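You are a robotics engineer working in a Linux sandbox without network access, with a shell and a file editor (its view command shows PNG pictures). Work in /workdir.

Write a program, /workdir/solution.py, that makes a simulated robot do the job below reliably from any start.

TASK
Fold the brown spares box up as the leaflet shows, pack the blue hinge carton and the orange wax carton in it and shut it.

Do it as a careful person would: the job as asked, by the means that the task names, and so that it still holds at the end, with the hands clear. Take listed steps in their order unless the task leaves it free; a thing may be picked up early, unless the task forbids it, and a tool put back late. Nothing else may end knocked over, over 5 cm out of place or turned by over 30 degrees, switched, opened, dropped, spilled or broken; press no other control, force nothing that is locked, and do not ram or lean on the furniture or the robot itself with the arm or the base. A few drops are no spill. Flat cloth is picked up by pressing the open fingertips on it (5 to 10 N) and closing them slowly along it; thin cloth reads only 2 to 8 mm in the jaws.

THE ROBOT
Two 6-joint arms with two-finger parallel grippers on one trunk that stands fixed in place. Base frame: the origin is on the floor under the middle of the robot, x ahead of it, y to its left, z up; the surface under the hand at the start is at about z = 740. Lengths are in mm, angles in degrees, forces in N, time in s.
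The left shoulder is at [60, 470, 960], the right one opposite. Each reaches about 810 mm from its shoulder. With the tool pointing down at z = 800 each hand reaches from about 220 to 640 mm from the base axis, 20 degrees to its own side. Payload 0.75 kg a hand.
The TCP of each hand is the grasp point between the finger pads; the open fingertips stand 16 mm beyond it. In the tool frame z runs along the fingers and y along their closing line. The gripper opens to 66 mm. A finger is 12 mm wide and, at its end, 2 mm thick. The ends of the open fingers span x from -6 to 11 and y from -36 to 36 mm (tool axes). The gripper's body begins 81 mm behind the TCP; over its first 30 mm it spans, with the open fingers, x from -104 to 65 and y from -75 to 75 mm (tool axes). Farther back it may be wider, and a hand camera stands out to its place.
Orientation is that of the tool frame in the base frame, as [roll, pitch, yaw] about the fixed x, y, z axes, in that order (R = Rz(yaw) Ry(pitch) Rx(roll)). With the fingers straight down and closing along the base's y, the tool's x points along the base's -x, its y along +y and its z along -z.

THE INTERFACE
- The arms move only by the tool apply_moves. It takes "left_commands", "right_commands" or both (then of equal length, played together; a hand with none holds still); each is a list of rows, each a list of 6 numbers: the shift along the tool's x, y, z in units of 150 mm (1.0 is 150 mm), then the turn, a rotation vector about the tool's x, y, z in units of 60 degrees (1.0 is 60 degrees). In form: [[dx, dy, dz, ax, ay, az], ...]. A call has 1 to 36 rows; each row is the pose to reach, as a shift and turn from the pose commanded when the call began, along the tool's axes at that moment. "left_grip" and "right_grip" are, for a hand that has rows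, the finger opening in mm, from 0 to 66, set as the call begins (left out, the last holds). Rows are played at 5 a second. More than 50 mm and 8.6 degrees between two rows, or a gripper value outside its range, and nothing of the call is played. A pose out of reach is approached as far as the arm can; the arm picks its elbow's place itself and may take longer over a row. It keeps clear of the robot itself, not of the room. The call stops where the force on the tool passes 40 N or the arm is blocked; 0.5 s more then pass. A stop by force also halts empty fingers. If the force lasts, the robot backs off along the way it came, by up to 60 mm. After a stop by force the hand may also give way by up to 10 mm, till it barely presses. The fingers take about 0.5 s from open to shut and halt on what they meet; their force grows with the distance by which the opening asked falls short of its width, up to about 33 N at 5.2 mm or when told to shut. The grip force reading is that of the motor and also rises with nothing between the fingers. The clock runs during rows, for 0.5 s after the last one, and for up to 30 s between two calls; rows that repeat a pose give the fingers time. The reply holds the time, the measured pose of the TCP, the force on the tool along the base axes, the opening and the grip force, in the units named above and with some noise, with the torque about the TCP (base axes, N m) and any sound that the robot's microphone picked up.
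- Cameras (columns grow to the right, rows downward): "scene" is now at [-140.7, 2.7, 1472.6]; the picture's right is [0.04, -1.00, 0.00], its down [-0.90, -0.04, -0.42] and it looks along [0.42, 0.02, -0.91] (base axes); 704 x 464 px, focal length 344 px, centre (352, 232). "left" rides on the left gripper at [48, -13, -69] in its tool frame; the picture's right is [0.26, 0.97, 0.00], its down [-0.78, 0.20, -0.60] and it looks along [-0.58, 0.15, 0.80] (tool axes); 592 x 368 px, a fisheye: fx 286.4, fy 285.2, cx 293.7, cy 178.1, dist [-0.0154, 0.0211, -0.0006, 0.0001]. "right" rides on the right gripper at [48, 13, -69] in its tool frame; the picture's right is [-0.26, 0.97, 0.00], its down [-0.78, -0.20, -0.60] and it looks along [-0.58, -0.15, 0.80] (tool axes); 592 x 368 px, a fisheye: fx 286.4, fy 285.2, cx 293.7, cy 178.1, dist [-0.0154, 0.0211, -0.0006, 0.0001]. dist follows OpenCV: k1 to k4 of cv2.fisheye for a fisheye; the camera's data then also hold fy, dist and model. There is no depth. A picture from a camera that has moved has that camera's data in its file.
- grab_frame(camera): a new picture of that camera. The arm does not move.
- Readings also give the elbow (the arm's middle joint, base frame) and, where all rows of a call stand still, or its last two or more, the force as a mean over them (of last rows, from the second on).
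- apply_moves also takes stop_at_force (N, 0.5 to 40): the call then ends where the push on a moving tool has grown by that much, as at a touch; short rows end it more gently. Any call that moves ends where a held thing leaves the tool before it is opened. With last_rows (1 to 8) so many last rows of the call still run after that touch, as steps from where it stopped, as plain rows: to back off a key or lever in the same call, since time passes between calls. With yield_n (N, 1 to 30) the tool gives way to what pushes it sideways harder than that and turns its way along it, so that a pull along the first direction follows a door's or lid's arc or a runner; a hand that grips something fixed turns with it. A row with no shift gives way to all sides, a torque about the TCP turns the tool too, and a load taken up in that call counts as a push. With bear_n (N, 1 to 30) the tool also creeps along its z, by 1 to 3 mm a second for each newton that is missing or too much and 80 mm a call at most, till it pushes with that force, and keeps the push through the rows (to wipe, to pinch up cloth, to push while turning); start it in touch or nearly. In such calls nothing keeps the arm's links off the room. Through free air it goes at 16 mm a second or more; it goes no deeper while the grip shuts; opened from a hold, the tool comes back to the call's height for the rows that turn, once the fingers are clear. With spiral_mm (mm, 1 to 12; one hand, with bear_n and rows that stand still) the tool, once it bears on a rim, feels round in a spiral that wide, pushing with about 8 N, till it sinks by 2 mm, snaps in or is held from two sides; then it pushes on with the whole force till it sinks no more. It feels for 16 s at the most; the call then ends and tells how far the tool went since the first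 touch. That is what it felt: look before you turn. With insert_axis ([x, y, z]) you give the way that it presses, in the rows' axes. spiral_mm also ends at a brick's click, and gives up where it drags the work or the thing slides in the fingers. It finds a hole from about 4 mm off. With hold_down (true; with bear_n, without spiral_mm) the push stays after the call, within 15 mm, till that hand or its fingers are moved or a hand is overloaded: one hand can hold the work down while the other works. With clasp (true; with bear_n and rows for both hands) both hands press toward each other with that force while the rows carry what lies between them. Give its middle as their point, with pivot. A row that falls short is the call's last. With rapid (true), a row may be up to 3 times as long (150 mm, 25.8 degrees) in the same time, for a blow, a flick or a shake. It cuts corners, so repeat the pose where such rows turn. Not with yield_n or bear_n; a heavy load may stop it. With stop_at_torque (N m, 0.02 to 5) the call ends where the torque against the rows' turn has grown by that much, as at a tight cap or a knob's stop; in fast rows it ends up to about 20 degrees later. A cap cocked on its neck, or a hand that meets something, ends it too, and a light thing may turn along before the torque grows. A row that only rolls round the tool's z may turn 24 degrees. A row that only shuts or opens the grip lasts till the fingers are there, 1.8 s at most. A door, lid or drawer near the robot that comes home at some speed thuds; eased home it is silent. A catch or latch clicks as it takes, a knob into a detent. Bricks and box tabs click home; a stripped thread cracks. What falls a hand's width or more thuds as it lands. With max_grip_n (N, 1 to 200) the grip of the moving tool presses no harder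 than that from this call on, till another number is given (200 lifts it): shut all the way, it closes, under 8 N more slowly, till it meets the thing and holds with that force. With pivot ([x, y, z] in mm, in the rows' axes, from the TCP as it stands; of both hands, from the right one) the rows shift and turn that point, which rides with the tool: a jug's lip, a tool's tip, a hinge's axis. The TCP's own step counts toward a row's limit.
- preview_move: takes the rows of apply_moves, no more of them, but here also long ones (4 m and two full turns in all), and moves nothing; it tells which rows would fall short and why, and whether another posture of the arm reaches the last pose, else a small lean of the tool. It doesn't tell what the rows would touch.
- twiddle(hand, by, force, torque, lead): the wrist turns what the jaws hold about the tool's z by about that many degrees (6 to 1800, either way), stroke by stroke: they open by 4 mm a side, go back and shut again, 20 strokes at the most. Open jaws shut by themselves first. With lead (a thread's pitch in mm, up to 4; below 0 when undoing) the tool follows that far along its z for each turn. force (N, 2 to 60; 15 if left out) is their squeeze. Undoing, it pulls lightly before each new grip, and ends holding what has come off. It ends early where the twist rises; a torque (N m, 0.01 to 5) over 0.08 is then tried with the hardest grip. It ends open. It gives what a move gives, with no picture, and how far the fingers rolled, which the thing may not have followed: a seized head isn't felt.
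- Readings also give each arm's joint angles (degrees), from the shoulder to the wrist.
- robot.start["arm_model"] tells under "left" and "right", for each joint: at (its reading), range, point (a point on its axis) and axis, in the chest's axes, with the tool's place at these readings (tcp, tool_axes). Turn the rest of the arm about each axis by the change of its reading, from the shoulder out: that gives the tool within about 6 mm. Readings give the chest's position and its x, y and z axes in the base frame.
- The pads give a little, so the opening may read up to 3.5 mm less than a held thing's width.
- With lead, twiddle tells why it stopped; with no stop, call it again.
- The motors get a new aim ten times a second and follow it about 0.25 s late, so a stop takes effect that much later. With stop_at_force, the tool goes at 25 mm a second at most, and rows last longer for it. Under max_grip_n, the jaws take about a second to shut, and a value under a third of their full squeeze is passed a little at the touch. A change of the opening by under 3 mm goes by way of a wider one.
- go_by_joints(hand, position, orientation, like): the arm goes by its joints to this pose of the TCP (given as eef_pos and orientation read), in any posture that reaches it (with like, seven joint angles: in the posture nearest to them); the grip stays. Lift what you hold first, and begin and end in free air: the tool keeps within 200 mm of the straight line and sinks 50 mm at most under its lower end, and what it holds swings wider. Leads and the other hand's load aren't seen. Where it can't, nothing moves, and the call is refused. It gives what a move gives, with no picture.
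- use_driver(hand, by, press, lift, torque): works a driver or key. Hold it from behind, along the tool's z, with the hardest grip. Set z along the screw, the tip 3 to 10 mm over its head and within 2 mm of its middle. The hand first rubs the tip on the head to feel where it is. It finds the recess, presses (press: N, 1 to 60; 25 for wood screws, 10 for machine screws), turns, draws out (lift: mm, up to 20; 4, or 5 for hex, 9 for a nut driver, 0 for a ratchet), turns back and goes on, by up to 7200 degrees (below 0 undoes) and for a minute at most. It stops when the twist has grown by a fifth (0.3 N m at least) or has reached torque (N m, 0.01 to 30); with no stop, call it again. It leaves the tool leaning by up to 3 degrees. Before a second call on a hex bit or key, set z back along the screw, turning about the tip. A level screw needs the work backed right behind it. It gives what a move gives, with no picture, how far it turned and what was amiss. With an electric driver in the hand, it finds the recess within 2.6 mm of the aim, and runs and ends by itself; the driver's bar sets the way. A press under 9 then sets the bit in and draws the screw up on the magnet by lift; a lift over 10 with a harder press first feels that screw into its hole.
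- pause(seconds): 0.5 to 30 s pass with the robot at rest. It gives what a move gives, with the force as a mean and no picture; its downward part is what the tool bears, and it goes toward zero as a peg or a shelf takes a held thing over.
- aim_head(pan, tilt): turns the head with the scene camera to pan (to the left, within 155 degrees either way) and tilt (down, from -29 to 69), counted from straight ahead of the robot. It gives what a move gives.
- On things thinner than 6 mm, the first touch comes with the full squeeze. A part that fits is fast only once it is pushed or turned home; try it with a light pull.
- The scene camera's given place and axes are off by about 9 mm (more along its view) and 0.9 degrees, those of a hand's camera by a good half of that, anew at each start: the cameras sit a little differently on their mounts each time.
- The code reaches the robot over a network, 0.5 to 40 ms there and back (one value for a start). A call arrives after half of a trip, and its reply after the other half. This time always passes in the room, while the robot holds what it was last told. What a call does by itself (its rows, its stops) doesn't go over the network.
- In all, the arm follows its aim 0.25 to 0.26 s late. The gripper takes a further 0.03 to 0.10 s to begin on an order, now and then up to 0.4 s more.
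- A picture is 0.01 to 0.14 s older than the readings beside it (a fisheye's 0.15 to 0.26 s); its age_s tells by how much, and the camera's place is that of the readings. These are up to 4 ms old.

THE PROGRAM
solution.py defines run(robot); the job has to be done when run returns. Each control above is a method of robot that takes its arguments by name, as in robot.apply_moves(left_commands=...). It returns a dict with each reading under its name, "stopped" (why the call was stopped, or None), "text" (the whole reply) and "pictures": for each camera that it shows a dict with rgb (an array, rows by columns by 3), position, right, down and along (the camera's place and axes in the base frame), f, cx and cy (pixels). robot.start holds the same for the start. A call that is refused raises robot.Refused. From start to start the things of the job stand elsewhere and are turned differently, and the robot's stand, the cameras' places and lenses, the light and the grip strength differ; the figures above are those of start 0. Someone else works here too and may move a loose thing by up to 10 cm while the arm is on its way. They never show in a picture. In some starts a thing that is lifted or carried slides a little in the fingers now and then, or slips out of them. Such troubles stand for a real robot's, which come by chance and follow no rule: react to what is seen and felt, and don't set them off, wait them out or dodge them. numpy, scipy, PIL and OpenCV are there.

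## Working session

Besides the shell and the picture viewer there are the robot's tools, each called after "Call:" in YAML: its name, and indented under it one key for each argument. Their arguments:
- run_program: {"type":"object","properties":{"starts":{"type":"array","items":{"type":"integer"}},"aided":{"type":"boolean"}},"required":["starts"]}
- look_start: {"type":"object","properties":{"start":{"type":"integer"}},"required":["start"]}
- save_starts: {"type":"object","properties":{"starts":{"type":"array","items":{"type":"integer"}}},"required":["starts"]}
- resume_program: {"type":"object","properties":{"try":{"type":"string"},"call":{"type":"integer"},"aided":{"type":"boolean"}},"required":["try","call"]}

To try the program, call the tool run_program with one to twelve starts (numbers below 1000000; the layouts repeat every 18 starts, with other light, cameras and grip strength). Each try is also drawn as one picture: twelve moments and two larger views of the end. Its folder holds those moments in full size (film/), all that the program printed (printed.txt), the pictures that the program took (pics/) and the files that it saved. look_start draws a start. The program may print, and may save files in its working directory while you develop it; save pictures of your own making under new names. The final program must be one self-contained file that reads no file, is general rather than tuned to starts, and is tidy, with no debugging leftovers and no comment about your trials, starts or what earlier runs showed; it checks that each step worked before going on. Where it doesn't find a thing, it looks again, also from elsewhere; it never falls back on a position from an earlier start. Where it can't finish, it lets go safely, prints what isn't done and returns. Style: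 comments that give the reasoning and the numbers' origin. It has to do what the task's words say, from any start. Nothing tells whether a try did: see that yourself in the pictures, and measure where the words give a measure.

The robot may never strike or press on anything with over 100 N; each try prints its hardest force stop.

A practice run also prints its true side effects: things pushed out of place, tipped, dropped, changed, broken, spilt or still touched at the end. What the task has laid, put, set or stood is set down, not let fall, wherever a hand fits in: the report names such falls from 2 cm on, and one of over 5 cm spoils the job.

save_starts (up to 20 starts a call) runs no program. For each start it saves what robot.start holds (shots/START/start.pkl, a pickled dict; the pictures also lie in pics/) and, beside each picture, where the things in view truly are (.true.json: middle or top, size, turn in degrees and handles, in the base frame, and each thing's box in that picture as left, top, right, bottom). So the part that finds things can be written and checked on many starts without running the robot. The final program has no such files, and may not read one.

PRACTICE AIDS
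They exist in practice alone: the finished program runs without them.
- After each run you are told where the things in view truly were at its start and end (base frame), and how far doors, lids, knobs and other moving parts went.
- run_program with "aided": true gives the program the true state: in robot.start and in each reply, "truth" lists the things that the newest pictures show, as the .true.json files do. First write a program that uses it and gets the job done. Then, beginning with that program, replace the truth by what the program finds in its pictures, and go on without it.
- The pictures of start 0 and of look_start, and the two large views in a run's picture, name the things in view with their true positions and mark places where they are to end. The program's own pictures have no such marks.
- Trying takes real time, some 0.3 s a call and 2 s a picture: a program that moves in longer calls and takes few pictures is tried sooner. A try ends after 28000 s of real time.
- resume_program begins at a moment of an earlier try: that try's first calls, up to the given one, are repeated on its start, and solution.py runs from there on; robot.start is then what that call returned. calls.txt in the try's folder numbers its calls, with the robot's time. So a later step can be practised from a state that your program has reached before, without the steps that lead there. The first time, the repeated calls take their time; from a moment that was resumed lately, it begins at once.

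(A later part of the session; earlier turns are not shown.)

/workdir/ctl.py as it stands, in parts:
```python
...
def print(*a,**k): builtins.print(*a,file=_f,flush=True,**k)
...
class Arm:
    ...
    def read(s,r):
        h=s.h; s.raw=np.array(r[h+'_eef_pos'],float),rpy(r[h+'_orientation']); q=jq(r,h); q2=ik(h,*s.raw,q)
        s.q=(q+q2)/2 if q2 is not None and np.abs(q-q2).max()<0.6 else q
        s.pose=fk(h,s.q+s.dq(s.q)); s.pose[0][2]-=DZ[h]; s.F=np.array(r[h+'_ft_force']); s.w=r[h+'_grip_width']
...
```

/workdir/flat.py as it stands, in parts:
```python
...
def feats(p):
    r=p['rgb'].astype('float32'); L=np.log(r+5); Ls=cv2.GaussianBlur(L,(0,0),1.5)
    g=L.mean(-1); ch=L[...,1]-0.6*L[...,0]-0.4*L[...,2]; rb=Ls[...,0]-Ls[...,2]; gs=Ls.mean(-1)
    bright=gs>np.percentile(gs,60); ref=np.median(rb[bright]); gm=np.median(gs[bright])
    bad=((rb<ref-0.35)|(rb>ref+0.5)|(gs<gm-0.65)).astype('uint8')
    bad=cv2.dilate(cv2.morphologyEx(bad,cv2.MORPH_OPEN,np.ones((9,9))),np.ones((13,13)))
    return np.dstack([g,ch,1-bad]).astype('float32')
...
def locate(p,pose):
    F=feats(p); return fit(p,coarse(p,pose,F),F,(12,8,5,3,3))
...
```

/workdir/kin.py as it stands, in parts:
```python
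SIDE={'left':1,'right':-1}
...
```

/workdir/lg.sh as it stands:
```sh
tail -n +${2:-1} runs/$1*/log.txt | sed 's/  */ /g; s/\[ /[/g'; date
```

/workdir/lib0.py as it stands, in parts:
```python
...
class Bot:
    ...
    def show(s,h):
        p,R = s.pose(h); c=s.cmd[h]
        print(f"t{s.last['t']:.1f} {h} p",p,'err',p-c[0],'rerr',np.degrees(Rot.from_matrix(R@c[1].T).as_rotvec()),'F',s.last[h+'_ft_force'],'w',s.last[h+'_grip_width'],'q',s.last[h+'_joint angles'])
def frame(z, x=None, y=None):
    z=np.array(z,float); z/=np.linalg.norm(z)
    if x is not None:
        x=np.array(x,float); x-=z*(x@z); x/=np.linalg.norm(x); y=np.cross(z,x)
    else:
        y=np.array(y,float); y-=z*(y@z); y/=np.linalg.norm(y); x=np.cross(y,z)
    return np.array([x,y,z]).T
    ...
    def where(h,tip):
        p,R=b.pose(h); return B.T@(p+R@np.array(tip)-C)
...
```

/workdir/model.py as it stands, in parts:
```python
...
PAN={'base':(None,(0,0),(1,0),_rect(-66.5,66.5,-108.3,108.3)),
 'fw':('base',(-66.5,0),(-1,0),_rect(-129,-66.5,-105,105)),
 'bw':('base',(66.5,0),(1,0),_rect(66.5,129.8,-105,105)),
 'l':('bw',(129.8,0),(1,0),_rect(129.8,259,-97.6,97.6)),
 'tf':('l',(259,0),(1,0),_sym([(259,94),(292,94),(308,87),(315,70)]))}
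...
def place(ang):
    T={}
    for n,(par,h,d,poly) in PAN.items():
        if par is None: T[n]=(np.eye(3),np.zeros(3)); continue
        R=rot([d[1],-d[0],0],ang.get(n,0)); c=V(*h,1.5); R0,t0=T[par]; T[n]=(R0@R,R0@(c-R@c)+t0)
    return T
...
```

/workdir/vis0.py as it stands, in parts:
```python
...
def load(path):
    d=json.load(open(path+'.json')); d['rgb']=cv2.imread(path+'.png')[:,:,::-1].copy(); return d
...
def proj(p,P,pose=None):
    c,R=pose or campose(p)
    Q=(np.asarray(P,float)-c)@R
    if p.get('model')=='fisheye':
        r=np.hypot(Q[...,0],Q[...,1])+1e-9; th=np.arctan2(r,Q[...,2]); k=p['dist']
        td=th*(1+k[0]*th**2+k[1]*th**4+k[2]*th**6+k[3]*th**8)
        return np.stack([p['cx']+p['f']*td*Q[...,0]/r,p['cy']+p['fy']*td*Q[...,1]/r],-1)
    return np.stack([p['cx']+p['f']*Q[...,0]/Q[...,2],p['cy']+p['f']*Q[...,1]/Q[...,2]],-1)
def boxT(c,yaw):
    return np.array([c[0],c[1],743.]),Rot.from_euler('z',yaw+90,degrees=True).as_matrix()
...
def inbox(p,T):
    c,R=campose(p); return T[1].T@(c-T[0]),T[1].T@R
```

View /workdir/v/a.png

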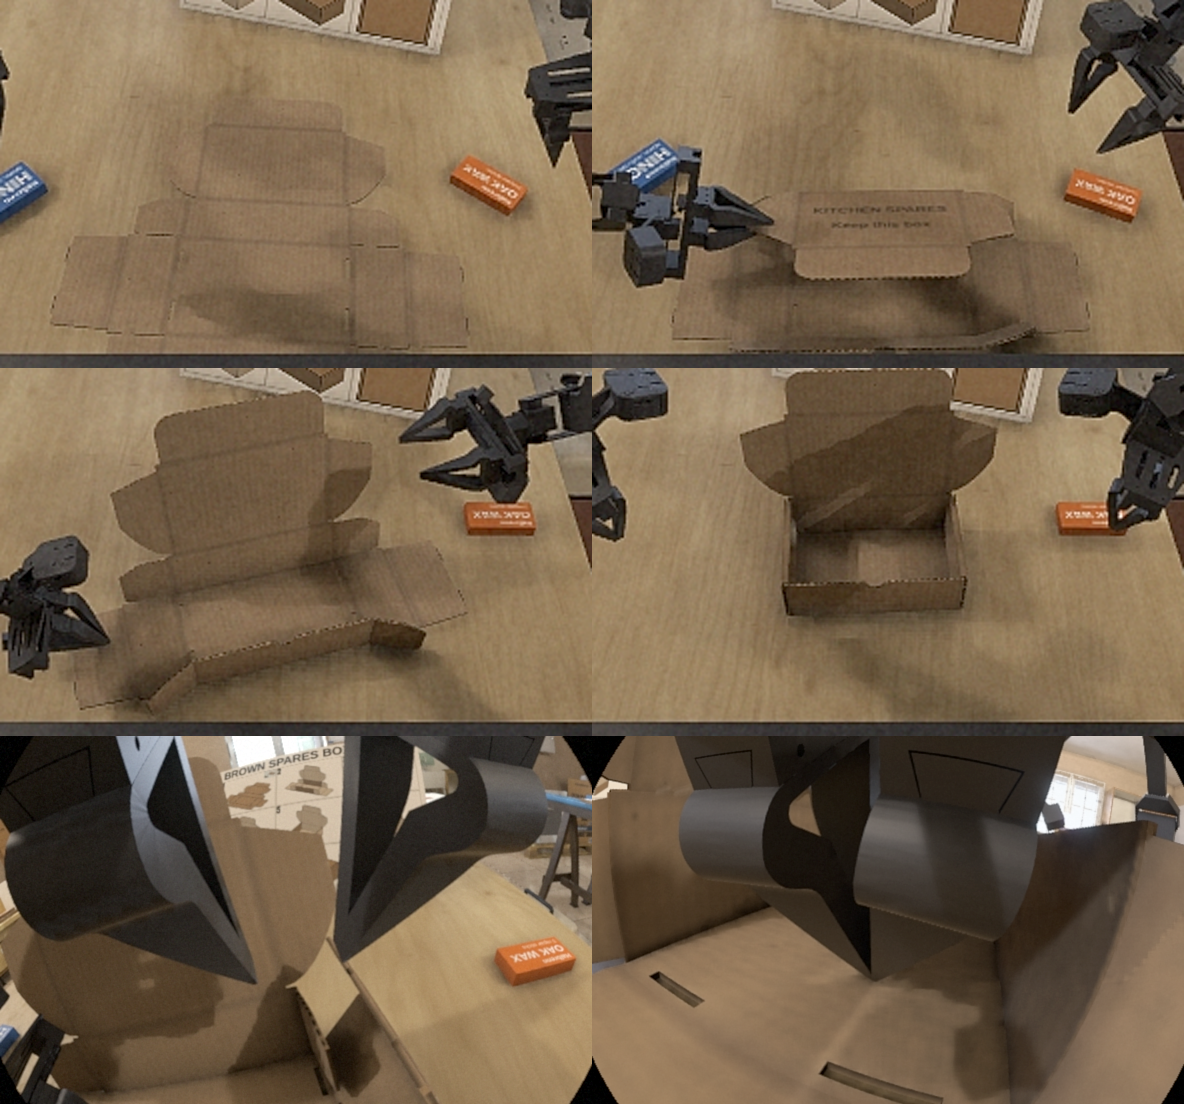

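```bash
cd /workdir && cat > t.py <<'E'
from flat import *
exec(open('kin.py').read())
def V(*a): return np.array(a,float)
exec(open('model.py').read().split('def place')[0])
L=pickle.load(open('runs/008_start3/log.pkl','rb')); T=boxT([304,30],-93.3)
acc=0;W=0
for h,p,r,c in L:
    if p is None or h not in SIDE: continue
    ps,n,e=locate(p,inbox(p,T))
    if n<30: continue
    U,Vv=np.meshgrid(np.arange(330,-140,-1/2.5),np.arange(260,-260,-1/2.5),indexing='ij'); G=np.stack([U,Vv,0*U],-1)
    q=proj(p,G,ps).astype('float32'); im=cv2.remap(p['rgb'],q[...,0],q[...,1],cv2.INTER_CUBIC).astype('float32')
    m=cv2.remap(feats(p)[...,2],q[...,0],q[...,1],cv2.INTER_LINEAR); m=cv2.GaussianBlur(cv2.erode(m,np.ones((15,15))),(0,0),4)
    d=np.linalg.norm(G-ps[0],axis=-1); w=(m*(ps[0][2]/d)**3*(200/d)**4)[...,None]; acc=acc+im*w; W=W+w
im=(acc/(W+1e-9)); g=cv2.GaussianBlur(im.mean(-1),(0,0),40)[...,None]; im=im/(g+1); im=np.clip(128+(im-np.median(im,(0,1)))*500,0,255).astype('uint8')[:,:,::-1].copy()
for n,(par,h,d,poly) in PAN.items():
    for u,v in poly: cv2.circle(im,(int((260-v)*2.5),int((330-u)*2.5)),2,(0,0,255),-1)
cv2.imwrite('v/a.png',im)
E
python3 t.py; python3 -c "
import pickle
L=pickle.load(open('runs/008_start3/log.pkl','rb'))
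for h,p,r,c in L[:3]:
    print(h,None if p is None else {k:v for k,v in p.items() if k!='rgb'}); 
print(r.keys())
S=pickle.load(open('shots/0/start.pkl','rb')); print(S.keys(), {k:v for k,v in S['pictures']['scene'].items() if k!='rgb'})
"
```

```text
scene {'position': array([-127.6,   -0. , 1485.1]), 'right': array([-5.e-04, -1.e+00,  0.e+00]), 'down': array([-8.194e-01,  4.000e-04, -5.733e-01]), 'along': array([ 5.733e-01, -3.000e-04, -8.194e-01]), 'f': 353.7, 'cx': 352.0, 'cy': 232.0, 'age_s': 0.052}
left {'position': array([261.8, 170.1, 941.1]), 'right': array([-0.353 ,  0.8609, -0.3663]), 'down': array([0.8439, 0.4621, 0.2729]), 'along': array([ 0.4042, -0.2128, -0.8896]), 'f': 286.4, 'cx': 293.7, 'cy': 178.1, 'fy': 285.2, 'dist': array([-0.0154,  0.0211, -0.0006,  0.0001]), 'model': 'fisheye', 'age_s': 0.241}
left {'position': array([388.2, 218.9, 918. ]), 'right': array([ 0.9588, -0.2651, -0.1022]), 'down': array([-0.1117, -0.6823,  0.7225]), 'along': array([-0.2612, -0.6813, -0.6838]), 'f': 286.4, 'cx': 293.7, 'cy': 178.1, 'fy': 285.2, 'dist': array([-0.0154,  0.0211, -0.0006,  0.0001]), 'model': 'fisheye', 'age_s': 0.24}
dict_keys(['stopped', 'text', 't', 'left_eef_pos', 'left_orientation', 'left_ft_force', 'left_mean force', 'left_torque', 'left_grip_width', 'left_finger_force', 'left_joint angles', 'left_elbow', 'right_eef_pos', 'right_orientation', 'right_ft_force', 'right_mean force', 'right_torque', 'right_grip_width', 'right_finger_force', 'right_joint angles', 'right_elbow', "left joints allow a turn about the tool's z of", 'chest position', 'chest axes', 'head pan, tilt', 'truth'])
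dict_keys(['stopped', 'text', 't', 'left_eef_pos', 'left_orientation', 'left_ft_force', 'left_torque', 'left_grip_width', 'left_finger_force', 'left_joint angles', 'left_elbow', 'right_eef_pos', 'right_orientation', 'right_ft_force', 'right_torque', 'right_grip_width', 'right_finger_force', 'right_joint angles', 'right_elbow', 'chest position', 'chest axes', 'head pan, tilt', 'pictures', 'arm_model']) {'position': array([-140.7,    2.7, 1472.6]), 'right': array([ 0.0396, -0.9992,  0.    ]), 'down': array([-0.9045, -0.0358, -0.4249]), 'along': array([ 0.4246,  0.0168, -0.9052]), 'f': 344.0, 'cx': 352.0, 'cy': 232.0, 'age_s': 0.093}
```

View /workdir/v/a.png

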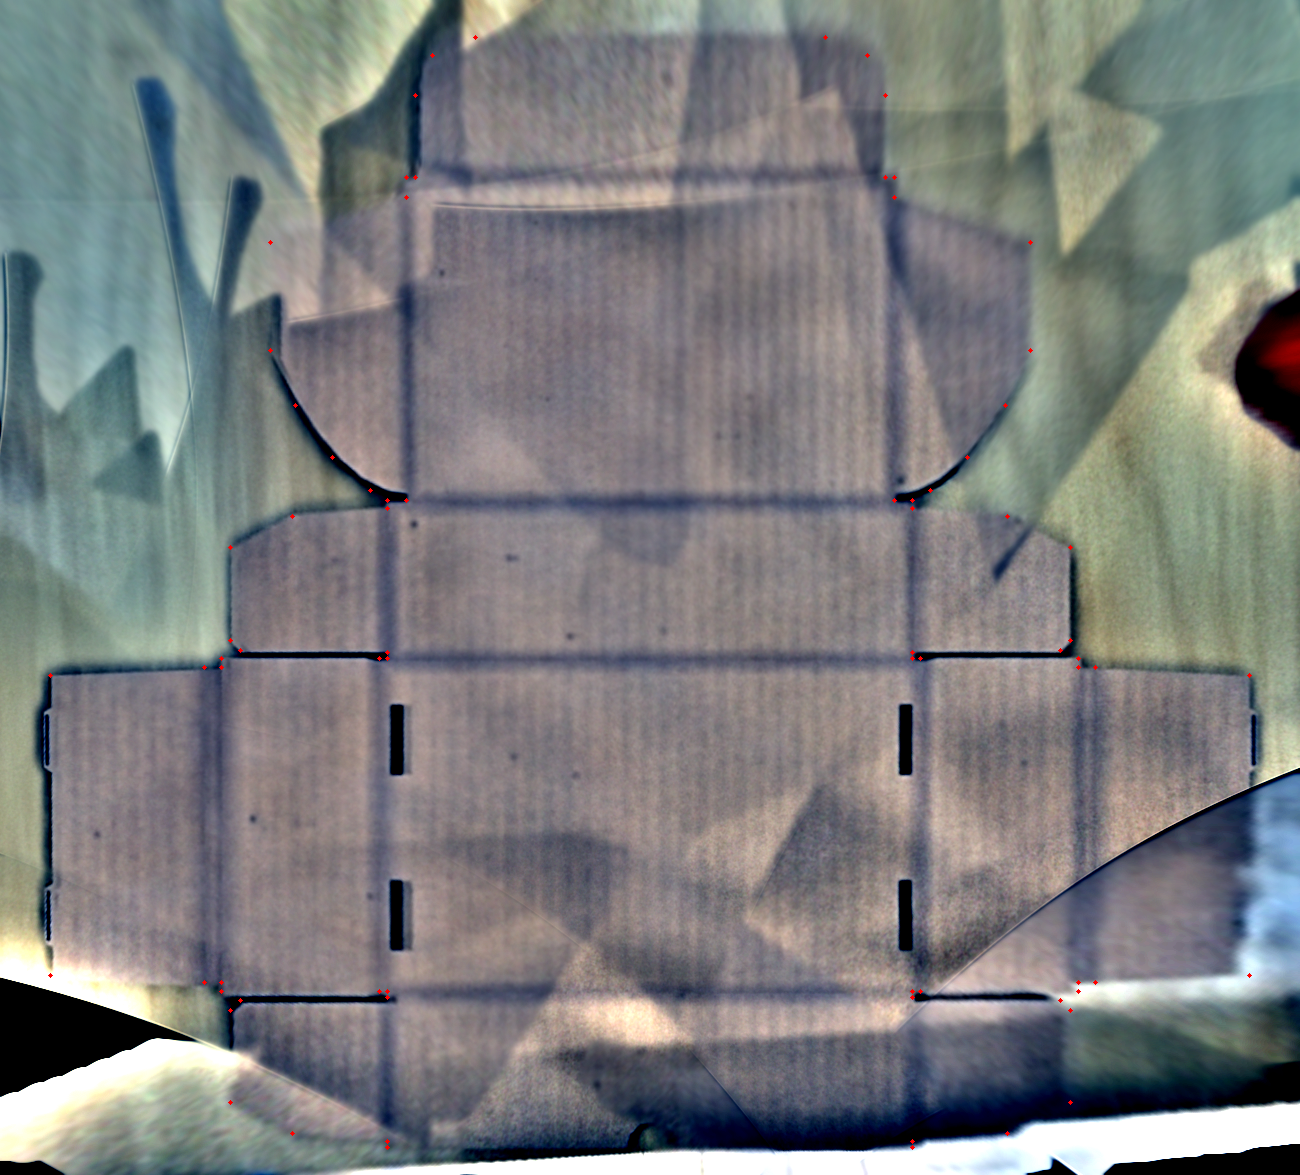

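```bash
mkdir -p /workdir/src /workdir/old && cd /workdir && mv e[1-9]*.py prim_old.py lib0.py tab.py lg.sh old/ && cat > src/a_geom.py <<'E'
import cv2
import numpy as np
from scipy.ndimage import map_coordinates
from scipy.optimize import least_squares
from scipy.spatial.transform import Rotation

# ----------------------------------------------------------------------------- geometry

TABLE = 740.0                       # height of the work surface, from the task sheet
SIDE = {'left': 1, 'right': -1}
OTHER = {'left': 'right', 'right': 'left'}


def vec(*numbers):
    return np.array(numbers, float)


X, Y, UP = np.eye(3)


def sin(degrees):
    return np.sin(np.radians(degrees))


def cos(degrees):
    return np.cos(np.radians(degrees))


def unit(v):
    return v / (np.linalg.norm(v, axis=-1, keepdims=True) + 1e-12)


def turn(rotation_vector):
    """Rotation matrix of a rotation vector in degrees."""
    return cv2.Rodrigues(np.radians(rotation_vector))[0]


def turn_vector(R):
    return Rotation.from_matrix(R).as_rotvec(degrees=True)


def rot(axis, degrees):
    return turn(unit(axis) * degrees)


def compose(a, b):
    """Poses are (position, rotation matrix); this is pose b, given in frame a."""
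    return a[0] + a[1] @ b[0], a[1] @ b[1]


def relative(a, b):
    """Pose b as seen from frame a."""
    return a[1].T @ (b[0] - a[0]), a[1].T @ b[1]


def nudged(pose, change):
    """The pose shifted and turned by six numbers along its own axes."""
    return compose(pose, (change[:3], turn(change[3:6])))


def between(a, b, t):
    return a[0] + (b[0] - a[0]) * t, a[1] @ turn(turn_vector(a[1].T @ b[1]) * t)


def steps_needed(a, b, mm, degrees):
    shift, R = relative(a, b)
    return int(max(np.linalg.norm(shift) / mm, np.linalg.norm(turn_vector(R)) / degrees) - 1e-6) + 1


def arc(start, end, step=12):
    """Angles from just after start up to end, at most step apart."""
    return np.linspace(start, end, int(abs(end - start) / step) + 2)[1:]


class Trouble(Exception):
    """A step did not work out."""


# ----------------------------------------------------------------------------- arm kinematics
# Link lengths are those of robot.start['arm_model']. The robot lists seven joint angles, of
# which the third never moves; the six others are used here.

TOOL_AXES = np.array([[0, 0, 1.], [0, 1, 0], [-1, 0, 0]])     # tool axes with a straight wrist
UPPER_ARM, FOREARM, HAND = vec(60, 0, 300), 300., 199.8


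def shoulder(hand):
    return vec(60, 470 * SIDE[hand], 960)


def chain(hand, q):
    """The tool's pose, and the axis of each joint with a point on it."""
    s = SIDE[hand]
    base = rot(UP, -s * q[0])
    upper = base @ rot(Y, q[1])
    fore = upper @ rot(Y, q[2] - 90)
    rolled = fore @ rot(X, -s * q[3])
    bent = rolled @ rot(Y, q[4])
    elbow = shoulder(hand) + upper @ UPPER_ARM
    wrist = elbow + fore[:, 0] * FOREARM
    pose = wrist + bent[:, 0] * HAND, bent @ rot(X, -s * q[5]) @ TOOL_AXES
    axes = [-s * UP, base[:, 1], base[:, 1], -s * fore[:, 0], rolled[:, 1], -s * bent[:, 0]]
    return pose, np.array(axes), np.array([shoulder(hand)] * 2 + [elbow] + [wrist] * 3)


def tool_pose(hand, q):
    return chain(hand, q)[0]


def joints_for(hand, pose, near=None):
    """Elbow-up joint angles; of the two wrist postures the one nearest to near, if given."""
    s = SIDE[hand]
    wrist = pose[0] - HAND * pose[1][:, 2] - shoulder(hand)
    d, a, b = np.linalg.norm(wrist), np.linalg.norm(UPPER_ARM), FOREARM
    if d >= a + b:
        raise Trouble(f'the {hand} hand cannot reach {pose[0].round()}')
    yaw, rise = np.degrees([np.arctan2(wrist[1], wrist[0]), np.arcsin(wrist[2] / d)])
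    upper = rise + np.degrees(np.arccos((a * a + d * d - b * b) / (2 * a * d)))
    fore = rise - np.degrees(np.arccos((b * b + d * d - a * a) / (2 * b * d)))
    lean = 90 - upper - np.degrees(np.arctan2(UPPER_ARM[0], UPPER_ARM[2]))
    M = (rot(UP, yaw) @ rot(Y, -fore)).T @ pose[1] @ TOOL_AXES.T
    roll, bend, spin = np.degrees([np.arctan2(M[1, 0], -M[2, 0]), np.arccos(np.clip(M[0, 0], -1, 1)),
                                   np.arctan2(M[0, 1], M[0, 2])])
    q = vec(-s * yaw, lean, 90 - fore - lean, -s * roll, bend, -s * spin)
    flipped = (q * vec(1, 1, 1, 1, -1, 1) + vec(180, 180, 180, 0, 180, 0)) % 360 - 180
    return q if near is None or np.abs(q - near).sum() < np.abs(flipped - near).sum() else flipped


def weight_torques(hand, q):
    """Torque of the arm's weight on each joint in N m, with rough masses for its three links."""
    pose, axes, points = chain(hand, q)
    links = [(0.8, points[1] + 0.7 * (points[2] - points[1]), 2),
             (0.85, points[2] + 0.6 * (points[3] - points[2]), 3),
             (0.9, points[3] + 0.45 * (pose[0] - points[3]), 5)]
    levers = sum(kg * (middle - points) * (np.arange(6) < carried_by)[:, None] for kg, middle, carried_by in links)
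    return 0.00981 * (levers[:, 0] * axes[:, 1] - levers[:, 1] * axes[:, 0])


def arm_spheres(hand, q, opening):
    """Spheres (x, y, z, radius) that cover the arm, to tell what it hides in a picture."""
    (p, R), _, points = chain(hand, q)
    fingers = [(2, k * (opening / 2 + 0.27 * d), 16 - d, 9 + 0.32 * d) for k in (1, -1) for d in (0, 12, 26, 42, 60, 80)]
    body = [(0, -50, -96, 42), (0, 0, -96, 42), (0, 50, -96, 42), (50, -13 * SIDE[hand], -85, 30),
            (-88, 0, -125, 47), (0, 0, -150, 50), (0, 0, -200, 50)]
    spheres = [(*(p + R @ part[:3]), part[3]) for part in fingers + body]
    for a, b in ((points[1], points[2]), (points[2], points[3])):
        spheres += [(*middle, 45) for middle in np.linspace(a, b, 7)]
    return np.array(spheres)


E
cat > src/b_box.py <<'E'
# ----------------------------------------------------------------------------- the box
# Box frame: origin on the table under the middle of the box floor, u (= x) toward the lid,
# v (= y) to the left. A panel is its parent and its outline on the flat blank, as measured in
# the hand cameras' pictures; the line from the last corner to the first is its crease.
# A box state is a dict of x, y, yaw and each panel's fold angle (0 flat, 90 as in the shut box).

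CARD = 3.0                          # thickness of the board


def mirrored(half):
    return half + [(u, -v) for u, v in half[::-1]]


def blank_panels():
    panels = {'floor': (None, mirrored([(-66.5, 108.3), (66.5, 108.3)])),
              'front': ('floor', mirrored([(-66.5, 105), (-129, 105)])),
              'back': ('floor', mirrored([(66.5, 105), (129.8, 105)])),
              'lid': ('back', mirrored([(129.8, 97.6), (259, 97.6)])),
              'flap': ('lid', mirrored([(259, 94), (292, 94), (308, 87), (315, 70)]))}
    ear = [(69, 105), (70, 164), (74, 168), (111, 168), (123.5, 143), (126.5, 105)]
    wing = [(130, 97.6), (134, 112), (147, 127), (168, 142), (190, 152), (233, 152), (251, 97.6)]
    for side, s in SIDE.items():
        for name, parent, outline in (
                ('front ear', 'front', [(-u, v) for u, v in ear]),
                ('back ear', 'back', ear),
                ('outer', 'floor', [(-66.5, 108.3), (-66.5, 171.3), (66.5, 171.3), (66.5, 108.3)]),
                ('top', f'{side} outer', [(-63, 171.3), (-63, 178.1), (63, 178.1), (63, 171.3)]),
                ('inner', f'{side} top', [(-63, 178.1), (-60, 239.7), (60, 239.7), (63, 178.1)]),
                ('wing', 'lid', wing)):
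            panels[f'{side} {name}'] = parent, [(u, v * s) for u, v in outline]
    return {name: (parent, np.array([(u, v, CARD / 2) for u, v in outline]))
            for name, (parent, outline) in panels.items()}


PANELS = blank_panels()
NAMES = list(PANELS)


def outward_normals(outline):
    """Normals in the card's plane; number i belongs to the edge from corner i - 1 to corner i."""
    normals = unit(np.cross(outline - np.roll(outline, 1, 0), UP))
    return normals * np.sign(((outline - outline.mean(0)) * normals).sum(1))[:, None]


NORMALS = {name: outward_normals(outline) for name, (_, outline) in PANELS.items()}
FOLD_AXES = {name: np.cross(UP, normals[0]) for name, normals in NORMALS.items()}


def box_frame(box):
    return vec(box['x'], box['y'], TABLE), rot(UP, box['yaw'])


def panel_poses(folds, floor=(np.zeros(3), np.eye(3))):
    """For each panel the pose that takes a point of the flat blank to its folded place."""
    poses = {'floor': floor}
    for name in NAMES[1:]:
        parent, outline = PANELS[name]
        R = turn(FOLD_AXES[name] * folds.get(name, 0))
        poses[name] = compose(poses[parent], (outline[0] - R @ outline[0], R))
    return poses


def on_panel(folds, name, u, v, inward=0):
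    """Box-frame place of the blank's point (u, v), inward mm off the middle of the board."""
    p, R = panel_poses(folds)[name]
    return p + R @ vec(u, v, CARD / 2 + inward)


def depth_in(name, points):
    """How far points of the flat blank lie inside a panel's (convex) outline."""
    return ((PANELS[name][1] * NORMALS[name]).sum(1) - points @ NORMALS[name].T).min(-1)


CUT, SLIT, CREASE, HOLE = range(4)


def blank_marks():
    """Points about 10 mm apart on all that shows as a line: panel, place, normal and sort."""
    marks = []
    for number, (name, (parent, outline)) in enumerate(PANELS.items()):
        for i, normal in enumerate(NORMALS[name]):
            count = int(np.linalg.norm(outline[i] - outline[i - 1]) / 10)
            for point in np.linspace(outline[i - 1], outline[i], count + 2)[1:-1]:
                joined, slit = (any(depth_in(other, point + gap * normal) > 0 for other in NAMES) for gap in (1, 8))
                if i == 0 and parent:
                    marks.append((number, point, normal, CREASE))
                elif not joined:
                    marks.append((number, point, normal, SLIT if slit else CUT))
    # The four slots for the inner walls' tabs.
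    marks += [(0, vec(k * u, s * 101.9, CARD / 2), Y, HOLE) for u in (27, 34, 41) for k in (1, -1) for s in (1, -1)]
    return [np.array(column) for column in zip(*marks)]


MARK_PANEL, MARK_PLACE, MARK_NORMAL, MARK_SORT = blank_marks()
MARK_TANGENT = np.cross(UP, MARK_NORMAL)


class Shape:
    """A box state laid out in the base frame."""

    def __init__(self, box):
        poses = panel_poses(box, box_frame(box)).values()
        self.shifts, self.turns = (np.array(part) for part in zip(*poses))
        self.folds = np.array([box.get(name, 0) for name in NAMES])

    def directions(self, marks, local):
        return np.einsum('nij,nj->ni', self.turns[MARK_PANEL[marks]], local)

    def points(self, marks, local):
        return self.directions(marks, local) + self.shifts[MARK_PANEL[marks]]

    def hides(self, eye, points):
        """Whether a panel lies between the eye and each point, more than 7 mm in front of it."""
        hidden = np.zeros(len(points), bool)
        for name, shift, R in zip(NAMES, self.shifts, self.turns):
            local = (points - shift) @ R
            ray = (eye - shift) @ R - local
            t = (CARD / 2 - local[:, 2]) / (ray[:, 2] + 1e-9)
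            hidden |= ((t < 1) & (t * np.linalg.norm(ray, axis=1) > 7) & (np.abs(local[:, 2] - CARD / 2) > 2)
                       & (depth_in(name, local + t[:, None] * ray) > -2))
        return hidden


E
cat > src/c_vision.py <<'E'
# ----------------------------------------------------------------------------- finding the box

COLOUR_STEP, DARK_LINE, ANY_EDGE = range(3)
DIRECTIONS = 24                     # edge directions told apart, 15 degrees each


def line_maps(rgb):
    """How much each pixel looks like each kind of line, for each direction of its normal.

    Board and wooden table are about equally bright, but the table is yellower. That tint,
    log G - 0.6 log R - 0.4 log B, does not change in shadow. It steps by about 0.04 at a cut
    edge; a crease is about 6 % darker than the board; faces at an angle differ by 12 % or more.
    These typical values give 1 in the maps."""
    logs = np.log(rgb.astype(np.float32) + 5)
    light, tint = logs.mean(-1), logs @ np.float32([-0.6, 1, -0.4])
    maps = np.empty((3, DIRECTIONS) + light.shape, np.float32)
    y, x = np.mgrid[-9:10, -9:10]
    for k in range(DIRECTIONS // 2):
        angle = 360 * k / DIRECTIONS
        across, along = (x * cos(angle) + y * sin(angle)) / 1.15, (y * cos(angle) - x * sin(angle)) / 3.5
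        bell = np.exp(-(across ** 2 + along ** 2) / 2)
        step, ridge = across * bell, (across ** 2 - np.average(across ** 2, weights=bell)) * bell
        step, ridge = (2 * kernel / np.abs(kernel).sum() for kernel in (step, ridge))
        tint_step = cv2.filter2D(tint, -1, step) / 0.04
        light_step = np.abs(cv2.filter2D(light, -1, step)) / 0.12
        dark = cv2.filter2D(light, -1, ridge) / 0.04 - light_step
        both_ways = slice(k, None, DIRECTIONS // 2)
        maps[COLOUR_STEP, both_ways] = tint_step, -tint_step
        maps[DARK_LINE, both_ways] = dark
        maps[ANY_EDGE, both_ways] = np.maximum(np.hypot(light_step, tint_step), dark / 2)
    return maps


def stated_pose(picture):
    axes = np.array([picture['right'], picture['down'], picture['along']]).T
    return vec(*picture['position']), Rotation.from_matrix(axes).as_matrix()


class View:
    """A picture, the best known pose of its camera, and spheres that cover the arms in it."""

    def __init__(self, picture, pose, spheres):
        self.picture, self.pose, self.spheres = picture, pose, spheres
        self.fisheye = picture.get('model') == 'fisheye'
        # Halved, a hand camera's pixel covers about 2 mm of the box, as the scene camera's does.
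        self.scale = 0.5 if self.fisheye else 1
        self.rgb = cv2.resize(np.ascontiguousarray(picture['rgb']), None, fx=self.scale, fy=self.scale,
                              interpolation=cv2.INTER_AREA)
        self.size = vec(*self.rgb.shape[1::-1])
        self.maps = line_maps(self.rgb)

    def pixels(self, points, pose=None):
        eye, R = pose or self.pose
        local, lens = (points - eye) @ R, self.picture
        if self.fisheye:
            radius = np.hypot(local[..., :1], local[..., 1:2]) + 1e-9
            angle = np.arctan2(radius, local[..., 2:])
            flat = local[..., :2] / radius * angle * np.polyval([*lens['dist'][::-1], 1], angle ** 2)
        else:
            flat = local[..., :2] / local[..., 2:]
        return (flat * (lens['f'], lens.get('fy', lens['f'])) + (lens['cx'], lens['cy'])) * self.scale - 0.5

    def open_to(self, points, pose=None):
        """Whether points are well inside the picture and not behind the robot."""
        eye = (pose or self.pose)[0]
        off_centre = np.abs(self.pixels(points, pose) - self.size / 2)
        inside = (off_centre < self.size / 2 - 8).all(1) & (np.linalg.norm(off_centre, axis=1) < self.size[0] / 2)
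        rays, reach = unit(points - eye), np.linalg.norm(points - eye, axis=1)
        spheres = self.spheres[np.linalg.norm(self.spheres[:, :3] - eye, axis=1) > self.spheres[:, 3]]
        along = rays @ (spheres[:, :3] - eye).T
        miss = ((spheres[:, :3] - eye) ** 2).sum(1) - along ** 2
        behind_arm = ((miss < spheres[:, 3] ** 2) & (along > 0) & (along < reach[:, None] + 10)).any(1)
        # The chest plate reaches to x = 170 and up to z = 840.
        height_at_plate = eye[2] + (170 - eye[0]) * rays[:, 2] / (rays[:, 0] + 1e-9)
        behind_chest = (points[:, 0] < 185) | ((eye[0] < 170) & (height_at_plate < 855))
        return inside & ~behind_arm & ~behind_chest

    def expected(self, shape, pose=None):
        """The marks that should show: their numbers, places on the blank, kinds of line and
        which way round (+1 or -1) each tangent has the board on its right in the picture."""
        eye = (pose or self.pose)[0]
        every = np.arange(len(MARK_PANEL))
        points = shape.points(every, MARK_PLACE)
        sight = np.einsum('nij,ni->nj', shape.turns[MARK_PANEL], eye - points)
        above, outside = np.sign(sight[:, 2]), (sight * MARK_NORMAL).sum(1)
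        fold = np.clip(shape.folds[MARK_PANEL], -100, 100) * (MARK_SORT == CREASE)
        # A cut edge shows its far corner against the background where its cut face is in sight,
        # else its near one. A crease shows its inner corner if both inner faces are in sight.
        inner = (above > 0) & (sight[:, 2] * cos(fold) - outside * sin(fold) > 0)
        face = np.where(MARK_SORT <= SLIT, -above * np.sign(outside), np.where(inner, 1, -1)) * CARD / 2
        local = MARK_PLACE + face[:, None] * (UP - MARK_NORMAL * (sin(fold / 2) / cos(fold / 2))[:, None])
        lying = (points[:, 2] < TABLE + 5) & (shape.turns[MARK_PANEL, 2, 2] > cos(10))
        kind = np.where(MARK_SORT <= SLIT, np.where(lying, COLOUR_STEP, ANY_EDGE),
                        np.where(np.abs(fold) < 10, DARK_LINE, ANY_EDGE))
        points = shape.points(every, local)
        lengthwise = np.abs((unit(sight) * MARK_TANGENT).sum(1)) > 0.93
        seen = self.open_to(points, pose) & ~shape.hides(eye, points) & ~(lying & (MARK_SORT == SLIT)) & ~lengthwise
        return every[seen], local[seen], kind[seen], above[seen]

    def lines(self, shape, marks, local, sense, pose=None):
        """Pixel and outward normal in the picture of each mark."""
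        points = shape.points(marks, local)
        pixels = self.pixels(points, pose)
        along = unit(self.pixels(points + shape.directions(marks, MARK_TANGENT[marks]), pose) - pixels)
        return pixels, along[:, ::-1] * (-1, 1) * sense[:, None]

    def match(self, shape, span, pose=None):
        """For each expected mark the strongest fitting line within span pixels across it."""
        marks, local, kind, sense = self.expected(shape, pose)
        pixels, normals = self.lines(shape, marks, local, sense, pose)
        offsets = np.arange(-span - 1.5, span + 1.6, 0.25)
        probes = pixels[:, None] + offsets[:, None] * normals[:, None]
        layer = (kind * DIRECTIONS + direction_numbers(normals))[:, None] + 0 * offsets
        profiles = map_coordinates(self.maps.reshape(-1, *self.rgb.shape[:2]),
                                   [layer, probes[..., 1], probes[..., 0]], order=1)
        # A parabola through the values a pixel to either side places the peak between pixels.
        best, rows = profiles[:, 4:-4].argmax(1) + 4, np.arange(len(marks))
        before, peak, after = (profiles[rows, best + k] for k in (-4, 0, 4))
        shift = offsets[best] + (after - before) / (4 * peak - 2 * before - 2 * after + 1e-9)
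        found = (peak > 0.35) & (peak > before) & (peak > after) & (np.abs(shift) < span)
        return marks[found], local[found], sense[found], (pixels + shift[:, None] * normals)[found], len(marks)

    def misfit(self, shape, matched, pose=None):
        marks, local, sense, found, _ = matched
        pixels, normals = self.lines(shape, marks, local, sense, pose)
        return ((found - pixels) * normals).sum(1)

    def agreement(self, box, pose=None):
        """How many marks have their line within a pixel, and how many should show."""
        matched = self.match(Shape(box), 3, pose)
        return int((np.abs(self.misfit(Shape(box), matched, pose)) < 1).sum()), matched[-1]

    def tolerant_maps(self, pixels):
        """Line maps that forgive so many pixels, capped, and zero on average over any clutter."""
        disc = cv2.getStructuringElement(cv2.MORPH_ELLIPSE, (2 * pixels + 1,) * 2)
        maps = [cv2.dilate(np.clip(m, 0, 1.2), disc) for m in self.maps.reshape(-1, *self.rgb.shape[:2])]
        return np.reshape([m - cv2.blur(m, (25, 25)) for m in maps], self.maps.shape)

    def scores(self, maps, shape, shifts=np.zeros((1, 3)), every=1):
        """How well the picture supports the shape at each shift; a mark on nothing costs 0.1."""
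        marks, local, kind, sense = (part[::every] for part in self.expected(shape))
        direction = direction_numbers(self.lines(shape, marks, local, sense)[1])
        pixels = self.pixels(shape.points(marks, local) + shifts[:, None])
        column, row = np.clip(pixels + 0.5, 0, self.size - 1).astype(int).transpose(2, 0, 1)
        return every * (maps[kind, direction, row, column] - 0.1).sum(1)


def direction_numbers(normals):
    return np.rint(np.arctan2(normals[:, 1], normals[:, 0]) / (2 * np.pi) * DIRECTIONS).astype(int) % DIRECTIONS


def search(views, box, reach, swing):
    """Try the box all over a square on the table and a range of yaws, coarsely and then finely."""
    for reach, swing, step, forgive in ((reach, swing, 8, 2), (9, 3, 3, 1)):
        maps = [view.tolerant_maps(forgive) for view in views]
        grid = np.arange(-(reach // step), reach // step + 1) * step
        shifts = np.array([(x, y, 0) for x in grid for y in grid])
        # At the blank's rim, 230 mm out, a yaw step of step / 4 degrees is as long as a grid step.
        yaws = box['yaw'] + np.linspace(-swing, swing, 2 * int(np.ceil(4 * swing / step)) + 1)
        scores = np.array([sum(view.scores(m, Shape({**box, 'yaw': yaw}), shifts, forgive)
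                               for view, m in zip(views, maps)) for yaw in yaws])
        i, j = np.unravel_index(scores.argmax(), scores.shape)
        box = {**box, 'x': box['x'] + shifts[j, 0], 'y': box['y'] + shifts[j, 1], 'yaw': yaws[i]}
    return box


def adjust(views, build, spread, spans, start=None):
    """Least-squares fit of numbers x, a priori 0 +- spread, to the lines in the views.

    build(x) gives the box state and each view's camera pose. Lines are matched anew for each
    span; the Cauchy loss keeps shadows and wood grain from pulling."""
    x = np.zeros(len(spread)) if start is None else start
    for span in spans:
        box, poses = build(x)
        matches = [view.match(Shape(box), span, pose) for view, pose in zip(views, poses)]

        def residuals(x):
            box, poses = build(x)
            shape = Shape(box)
            return np.concatenate([view.misfit(shape, matched, pose) for view, matched, pose
                                   in zip(views, matches, poses)] + [0.5 * x / spread])

        x = least_squares(residuals, x, loss='cauchy', f_scale=span / 4, x_scale=spread, max_nfev=12).x
    return x


def camera_on_box(view, box, pose):
    """The camera pose near the given one at which the picture fits the box best."""
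    change = adjust([view], lambda x: (box, [nudged(pose, x)]), vec(15, 15, 15, 3, 3, 3), (7, 4, 3, 2))
    return nudged(pose, change)


E
cat > dv.py <<'E'
# dev: loads the sources into this namespace
import glob,pickle,json,time,sys,os
for _f in sorted(glob.glob('/workdir/src/[a-y]_*.py')): exec(compile(open(_f).read(),_f,'exec'))
np.set_printoptions(precision=1,suppress=True,linewidth=200)
def jq(r,h): return np.delete(np.array(r[h+'_joint angles'],float),2)
TN={'front wall':'front','back wall':'back','tuck flap':'flap','lid':'lid'}
for _s in SIDE: TN.update({f'{_s} front ear':f'{_s} front ear',f'{_s} back ear':f'{_s} back ear',f'{_s} outer wall':f'{_s} outer',f'{_s} wall top':f'{_s} top',f'{_s} inner wall':f'{_s} inner',f'{_s} lid wing':f'{_s} wing'})
def truebox(T):
    b={}
    for t in T:
        if t['name']=='brown spares box': b.update(x=t['centre'][0],y=t['centre'][1],yaw=t['yaw']+90)
        elif 'now' in t and t['name'].startswith('brown'): b[TN[t['name'][17:]]]=t['now']
    return b
def draw(view,box,pose=None,z=3,crop=True):
    sh=Shape(box); m,l,k,s=view.expected(sh,pose); px,n=view.lines(sh,m,l,s,pose)
    im=cv2.resize(view.picture['rgb'][:,:,::-1],None,fx=z*view.scale,fy=z*view.scale,interpolation=cv2.INTER_CUBIC); im=(255*(im/255)**.75).astype('uint8')
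    M=view.match(sh,3,pose); ok=set(M[0][np.abs(view.misfit(sh,M,pose))<1])
    for i,p,nn,kk in zip(m,px,n,k):
        c=((p+.5)*z-.5); cv2.circle(im,tuple((c*16).astype(int).tolist()),20,[(255,255,0),(0,255,0),(255,255,255)][kk] if i in ok else (0,0,255),-1,cv2.LINE_AA,4)
    if not view.fisheye and crop:
        c=np.clip(((px.min(0)+px.max(0))/2).astype(int),(148,92),view.size-(148,92)).astype(int); im=im[(c[1]-92)*z:(c[1]+92)*z,(c[0]-148)*z:(c[0]+148)*z]
    elif view.fisheye: im=im[::-1,::-1]
    return np.ascontiguousarray(im)
def mont(ims,cols=2,f='/workdir/v/a.png'):
    ims=list(ims)
    while len(ims)%cols: ims.append(0*ims[0])
    cv2.imwrite(f,np.vstack([np.hstack(ims[i:i+cols]) for i in range(0,len(ims),cols)]))
E
cat > t.py <<'E'
exec(open('dv.py').read())
print(len(MARK_PANEL)); ims=[]
for n in range(18):
    S=pickle.load(open(f'shots/{n}/start.pkl','rb')); tb=truebox(json.load(open(f'shots/{n}/pics/000_scene.true.json'))['things'])
    t=time.time(); p=S['pictures']['scene']; v=View(p,stated_pose(p),np.vstack([arm_spheres(h,jq(S,h),66) for h in SIDE])); t1=time.time()
    b=search([v],dict(x=340,y=0,yaw=0),200,50); t2=time.time(); ps=camera_on_box(v,b,v.pose)
    print(n,[round(b[k]-tb[k],1) for k in ('x','y','yaw')],v.agreement(b),v.agreement(b,ps),v.agreement({**b,'x':b['x']+30,'y':b['y']+30}),ps[0]-v.pose[0],round(t1-t,1),round(t2-t1,1),round(time.time()-t2,1))
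    if n<4: ims.append(draw(v,b,ps,2))
mont(ims)
E
python3 t.py
```

```text
408
0 [np.float64(-11.0), np.float64(-5.0), np.float64(-0.5)] (207, 278) (225, 276) (9, 305) [-3.2 -3.6 -2.9] 0.4 2.2 0.1
1 [np.float64(19.0), np.float64(-4.0), np.float64(0.5)] (101, 326) (233, 329) (37, 344) [ 28.8   3.1 -13.7] 0.4 1.8 0.1
2 [np.float64(15.0), np.float64(1.0), np.float64(0.2)] (169, 295) (220, 294) (19, 300) [17.6  1.1 -3.1] 0.3 1.5 0.1
3 [np.float64(-7.0), np.float64(10.0), np.float64(-0.2)] (254, 309) (261, 309) (21, 326) [ 0.5 12.6 -7.7] 0.4 1.6 0.1
4 [np.float64(9.0), np.float64(3.0), np.float64(-0.2)] (252, 325) (270, 317) (5, 335) [8.5 9.4 5.3] 0.3 1.7 0.1
5 [np.float64(8.0), np.float64(-18.0), np.float64(0.2)] (202, 322) (260, 322) (12, 341) [ 13.1 -13.2  -9.6] 0.4 1.8 0.1
6 [np.float64(-19.0), np.float64(5.0), np.float64(2.0)] (222, 311) (246, 315) (35, 326) [ 2.4 -9.6 15.1] 0.4 1.6 0.1
7 [np.float64(-22.0), np.float64(8.0), np.float64(-1.0)] (204, 290) (231, 293) (18, 312) [-17.   -1.3  -2.6] 0.4 1.7 0.1
8 [np.float64(4.0), np.float64(1.0), np.float64(-0.2)] (206, 269) (231, 269) (26, 303) [-6.4  3.5  8.3] 0.4 1.9 0.1
9 [np.float64(-1.0), np.float64(3.0), np.float64(-0.8)] (225, 293) (238, 294) (2, 315) [ 0.8 -2.1 -5.7] 0.4 1.8 0.1
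10 [np.float64(-16.0), np.float64(11.0), np.float64(-0.5)] (209, 290) (241, 287) (29, 322) [-9.2  7.8  0.8] 0.4 1.8 0.1
11 [np.float64(11.0), np.float64(17.0), np.float64(1.0)] (185, 318) (269, 319) (11, 324) [ 11.1  10.3 -16.2] 0.4 1.7 0.1
12 [np.float64(-14.0), np.float64(6.0), np.float64(-1.0)] (216, 321) (261, 325) (11, 360) [-15.8  15.5  -4.5] 0.4 1.7 0.1
13 [np.float64(16.0), np.float64(2.0), np.float64(-1.0)] (241, 327) (267, 328) (14, 353) [ 6.5  1.  -1.9] 0.4 1.7 0.1
14 [np.float64(16.0), np.float64(-1.0), np.float64(1.0)] (167, 299) (235, 298) (5, 322) [ 1.  -8.1 10.7] 0.4 1.7 0.1
15 [np.float64(16.0), np.float64(-5.0), np.float64(0.0)] (180, 296) (219, 296) (22, 310) [14.2 -1.5 -8. ] 0.4 1.7 0.1
16 [np.float64(20.0), np.float64(-8.0), np.float64(-1.5)] (150, 318) (240, 320) (30, 324) [25.4  9.2 -9.1] 0.4 1.6 0.1
17 [np.float64(-14.0), np.float64(13.0), np.float64(0.5)] (198, 298) (259, 297) (7, 323) [-15.4   3.2   8.7] 0.4 1.7 0.1
```

View /workdir/v/a.png

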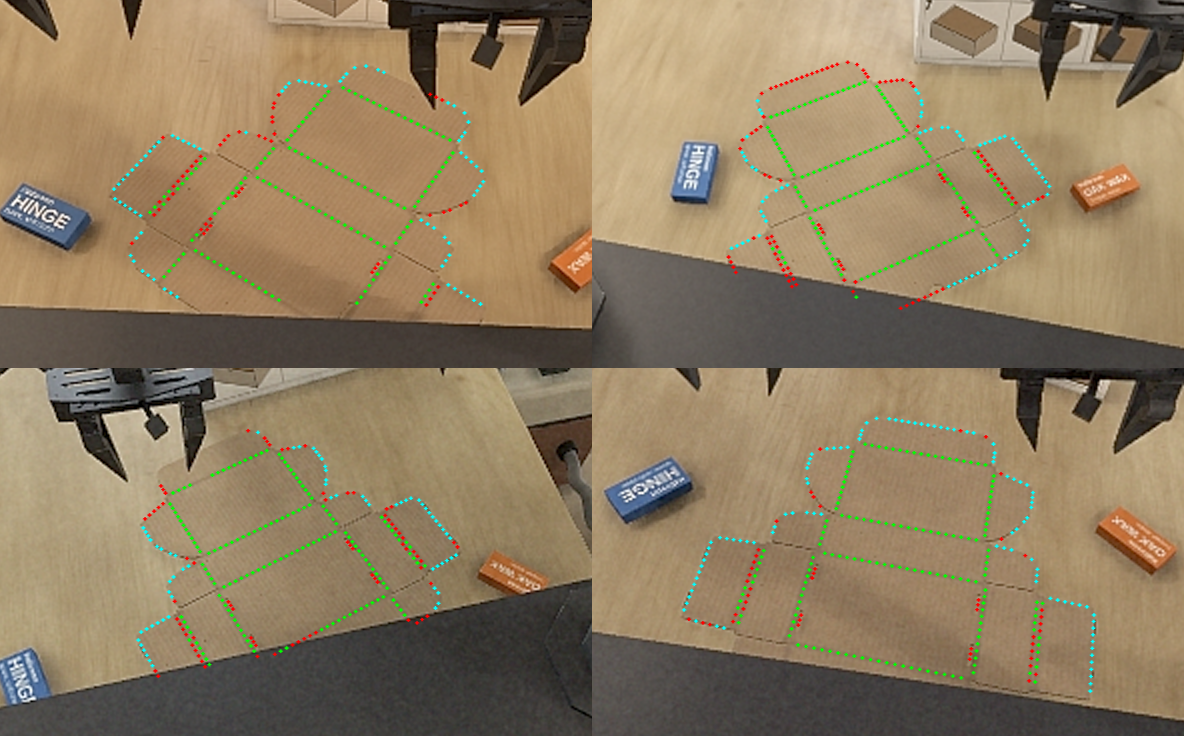

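```bash
cd /workdir && python3 - <<'E'
s=open('src/b_box.py').read()
a=s.index('CUT, SLIT'); b=s.index('class Shape')
s=s[:a]+'''def blank_marks():
    """Points about 10 mm apart on all cut edges and creases: panel, place, normal, whether it is
    a crease, and whether a slit, slot, tab or second crease beside it blurs it while it lies flat."""
    marks = []
    for number, (name, (parent, outline)) in enumerate(PANELS.items()):
        for i, normal in enumerate(NORMALS[name]):
            count = int(np.linalg.norm(outline[i] - outline[i - 1]) / 10)
            for point in np.linspace(outline[i - 1], outline[i], count + 2)[1:-1]:
                joined, slit = (any(depth_in(other, point + gap * normal) > 0 for other in NAMES) for gap in (1, 8))
                by_tab = 14 < abs(point[0]) < 54
                if i == 0 and parent:
                    marks.append((number, point, normal, True, by_tab or abs(point[1]) > 170))
                elif not joined:
                    marks.append((number, point, normal, False, by_tab or slit))
    return [np.array(column) for column in zip(*marks)]


MARK_PANEL, MARK_PLACE, MARK_NORMAL, MARK_CREASE, MARK_BLURRED = blank_marks()
MARK_TANGENT = np.cross(UP, MARK_NORMAL)


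'''+s[b:]
open('src/b_box.py','w').write(s)
s=open('src/c_vision.py').read()
s=s.replace("(MARK_SORT == CREASE)","MARK_CREASE")
s=s.replace("np.where(MARK_SORT <= SLIT, -above * np.sign(outside), np.where(inner, 1, -1))","np.where(MARK_CREASE, np.where(inner, 1, -1), -above * np.sign(outside))")
s=s.replace("""np.where(MARK_SORT <= SLIT, np.where(lying, COLOUR_STEP, ANY_EDGE),
                        np.where(np.abs(fold) < 10, DARK_LINE, ANY_EDGE))""","np.select([MARK_CREASE & (np.abs(fold) < 10), lying], [DARK_LINE, COLOUR_STEP], ANY_EDGE)")
s=s.replace("(lying & (MARK_SORT == SLIT))","(lying & MARK_BLURRED)")
open('src/c_vision.py','w').write(s)
E
cat > t.py <<'E'
exec(open('dv.py').read()); np.set_printoptions(precision=2)
for run in ['008_start3','008_start21']:
    L=pickle.load(open(f'runs/{run}/log.pkl','rb')); D=[]
    for h,p,r,c in L:
        if p is None: continue
        sp=np.vstack([arm_spheres(k,jq(r,k),r[k+'_grip_width']) for k in SIDE])
        if h=='scene': sv=View(p,stated_pose(p),sp); box=search([sv],dict(x=340,y=0,yaw=0),200,50); continue
        raw=vec(*r[h+'_eef_pos']),Rotation.from_euler('xyz',r[h+'_orientation'],degrees=True).as_matrix(); q=joints_for(h,raw,jq(r,h))
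        v=View(p,stated_pose(p),sp); v.h=h; v.q=q; v.g=weight_torques(h,q); v.m=relative(raw,v.pose); v.r=r
        b=search([v],box,64,8); ps=compose(box_frame(box),relative(box_frame(b),camera_on_box(v,b,v.pose)))
        v.spheres[:,:3]=(v.spheres[:,:3]-v.pose[0])@v.pose[1]@ps[1].T+ps[0]; v.own=ps; v.ag=v.agreement(box,ps); D.append(v)
    print(run,box,[v.ag for v in D])
    pickle.dump((box,[(v.h,v.q,v.g,v.m,v.own,v.ag) for v in D]),open(f'/tmp/{run}.pkl','wb'))
mont([draw(v,box,v.own,1.4) for v in D[:36:3]],3)
E
time python3 t.py
```

```text
Traceback (most recent call last):
  File "/workdir/t.py", line 6, in <module>
    sp=np.vstack([arm_spheres(k,jq(r,k),r[k+'_grip_width']) for k in SIDE])
                                ~~^^^^^
  File "<string>", line 5, in jq
TypeError: 'NoneType' object is not subscriptable

real	0m0.737s
user	0m0.705s
sys	0m0.115s
```

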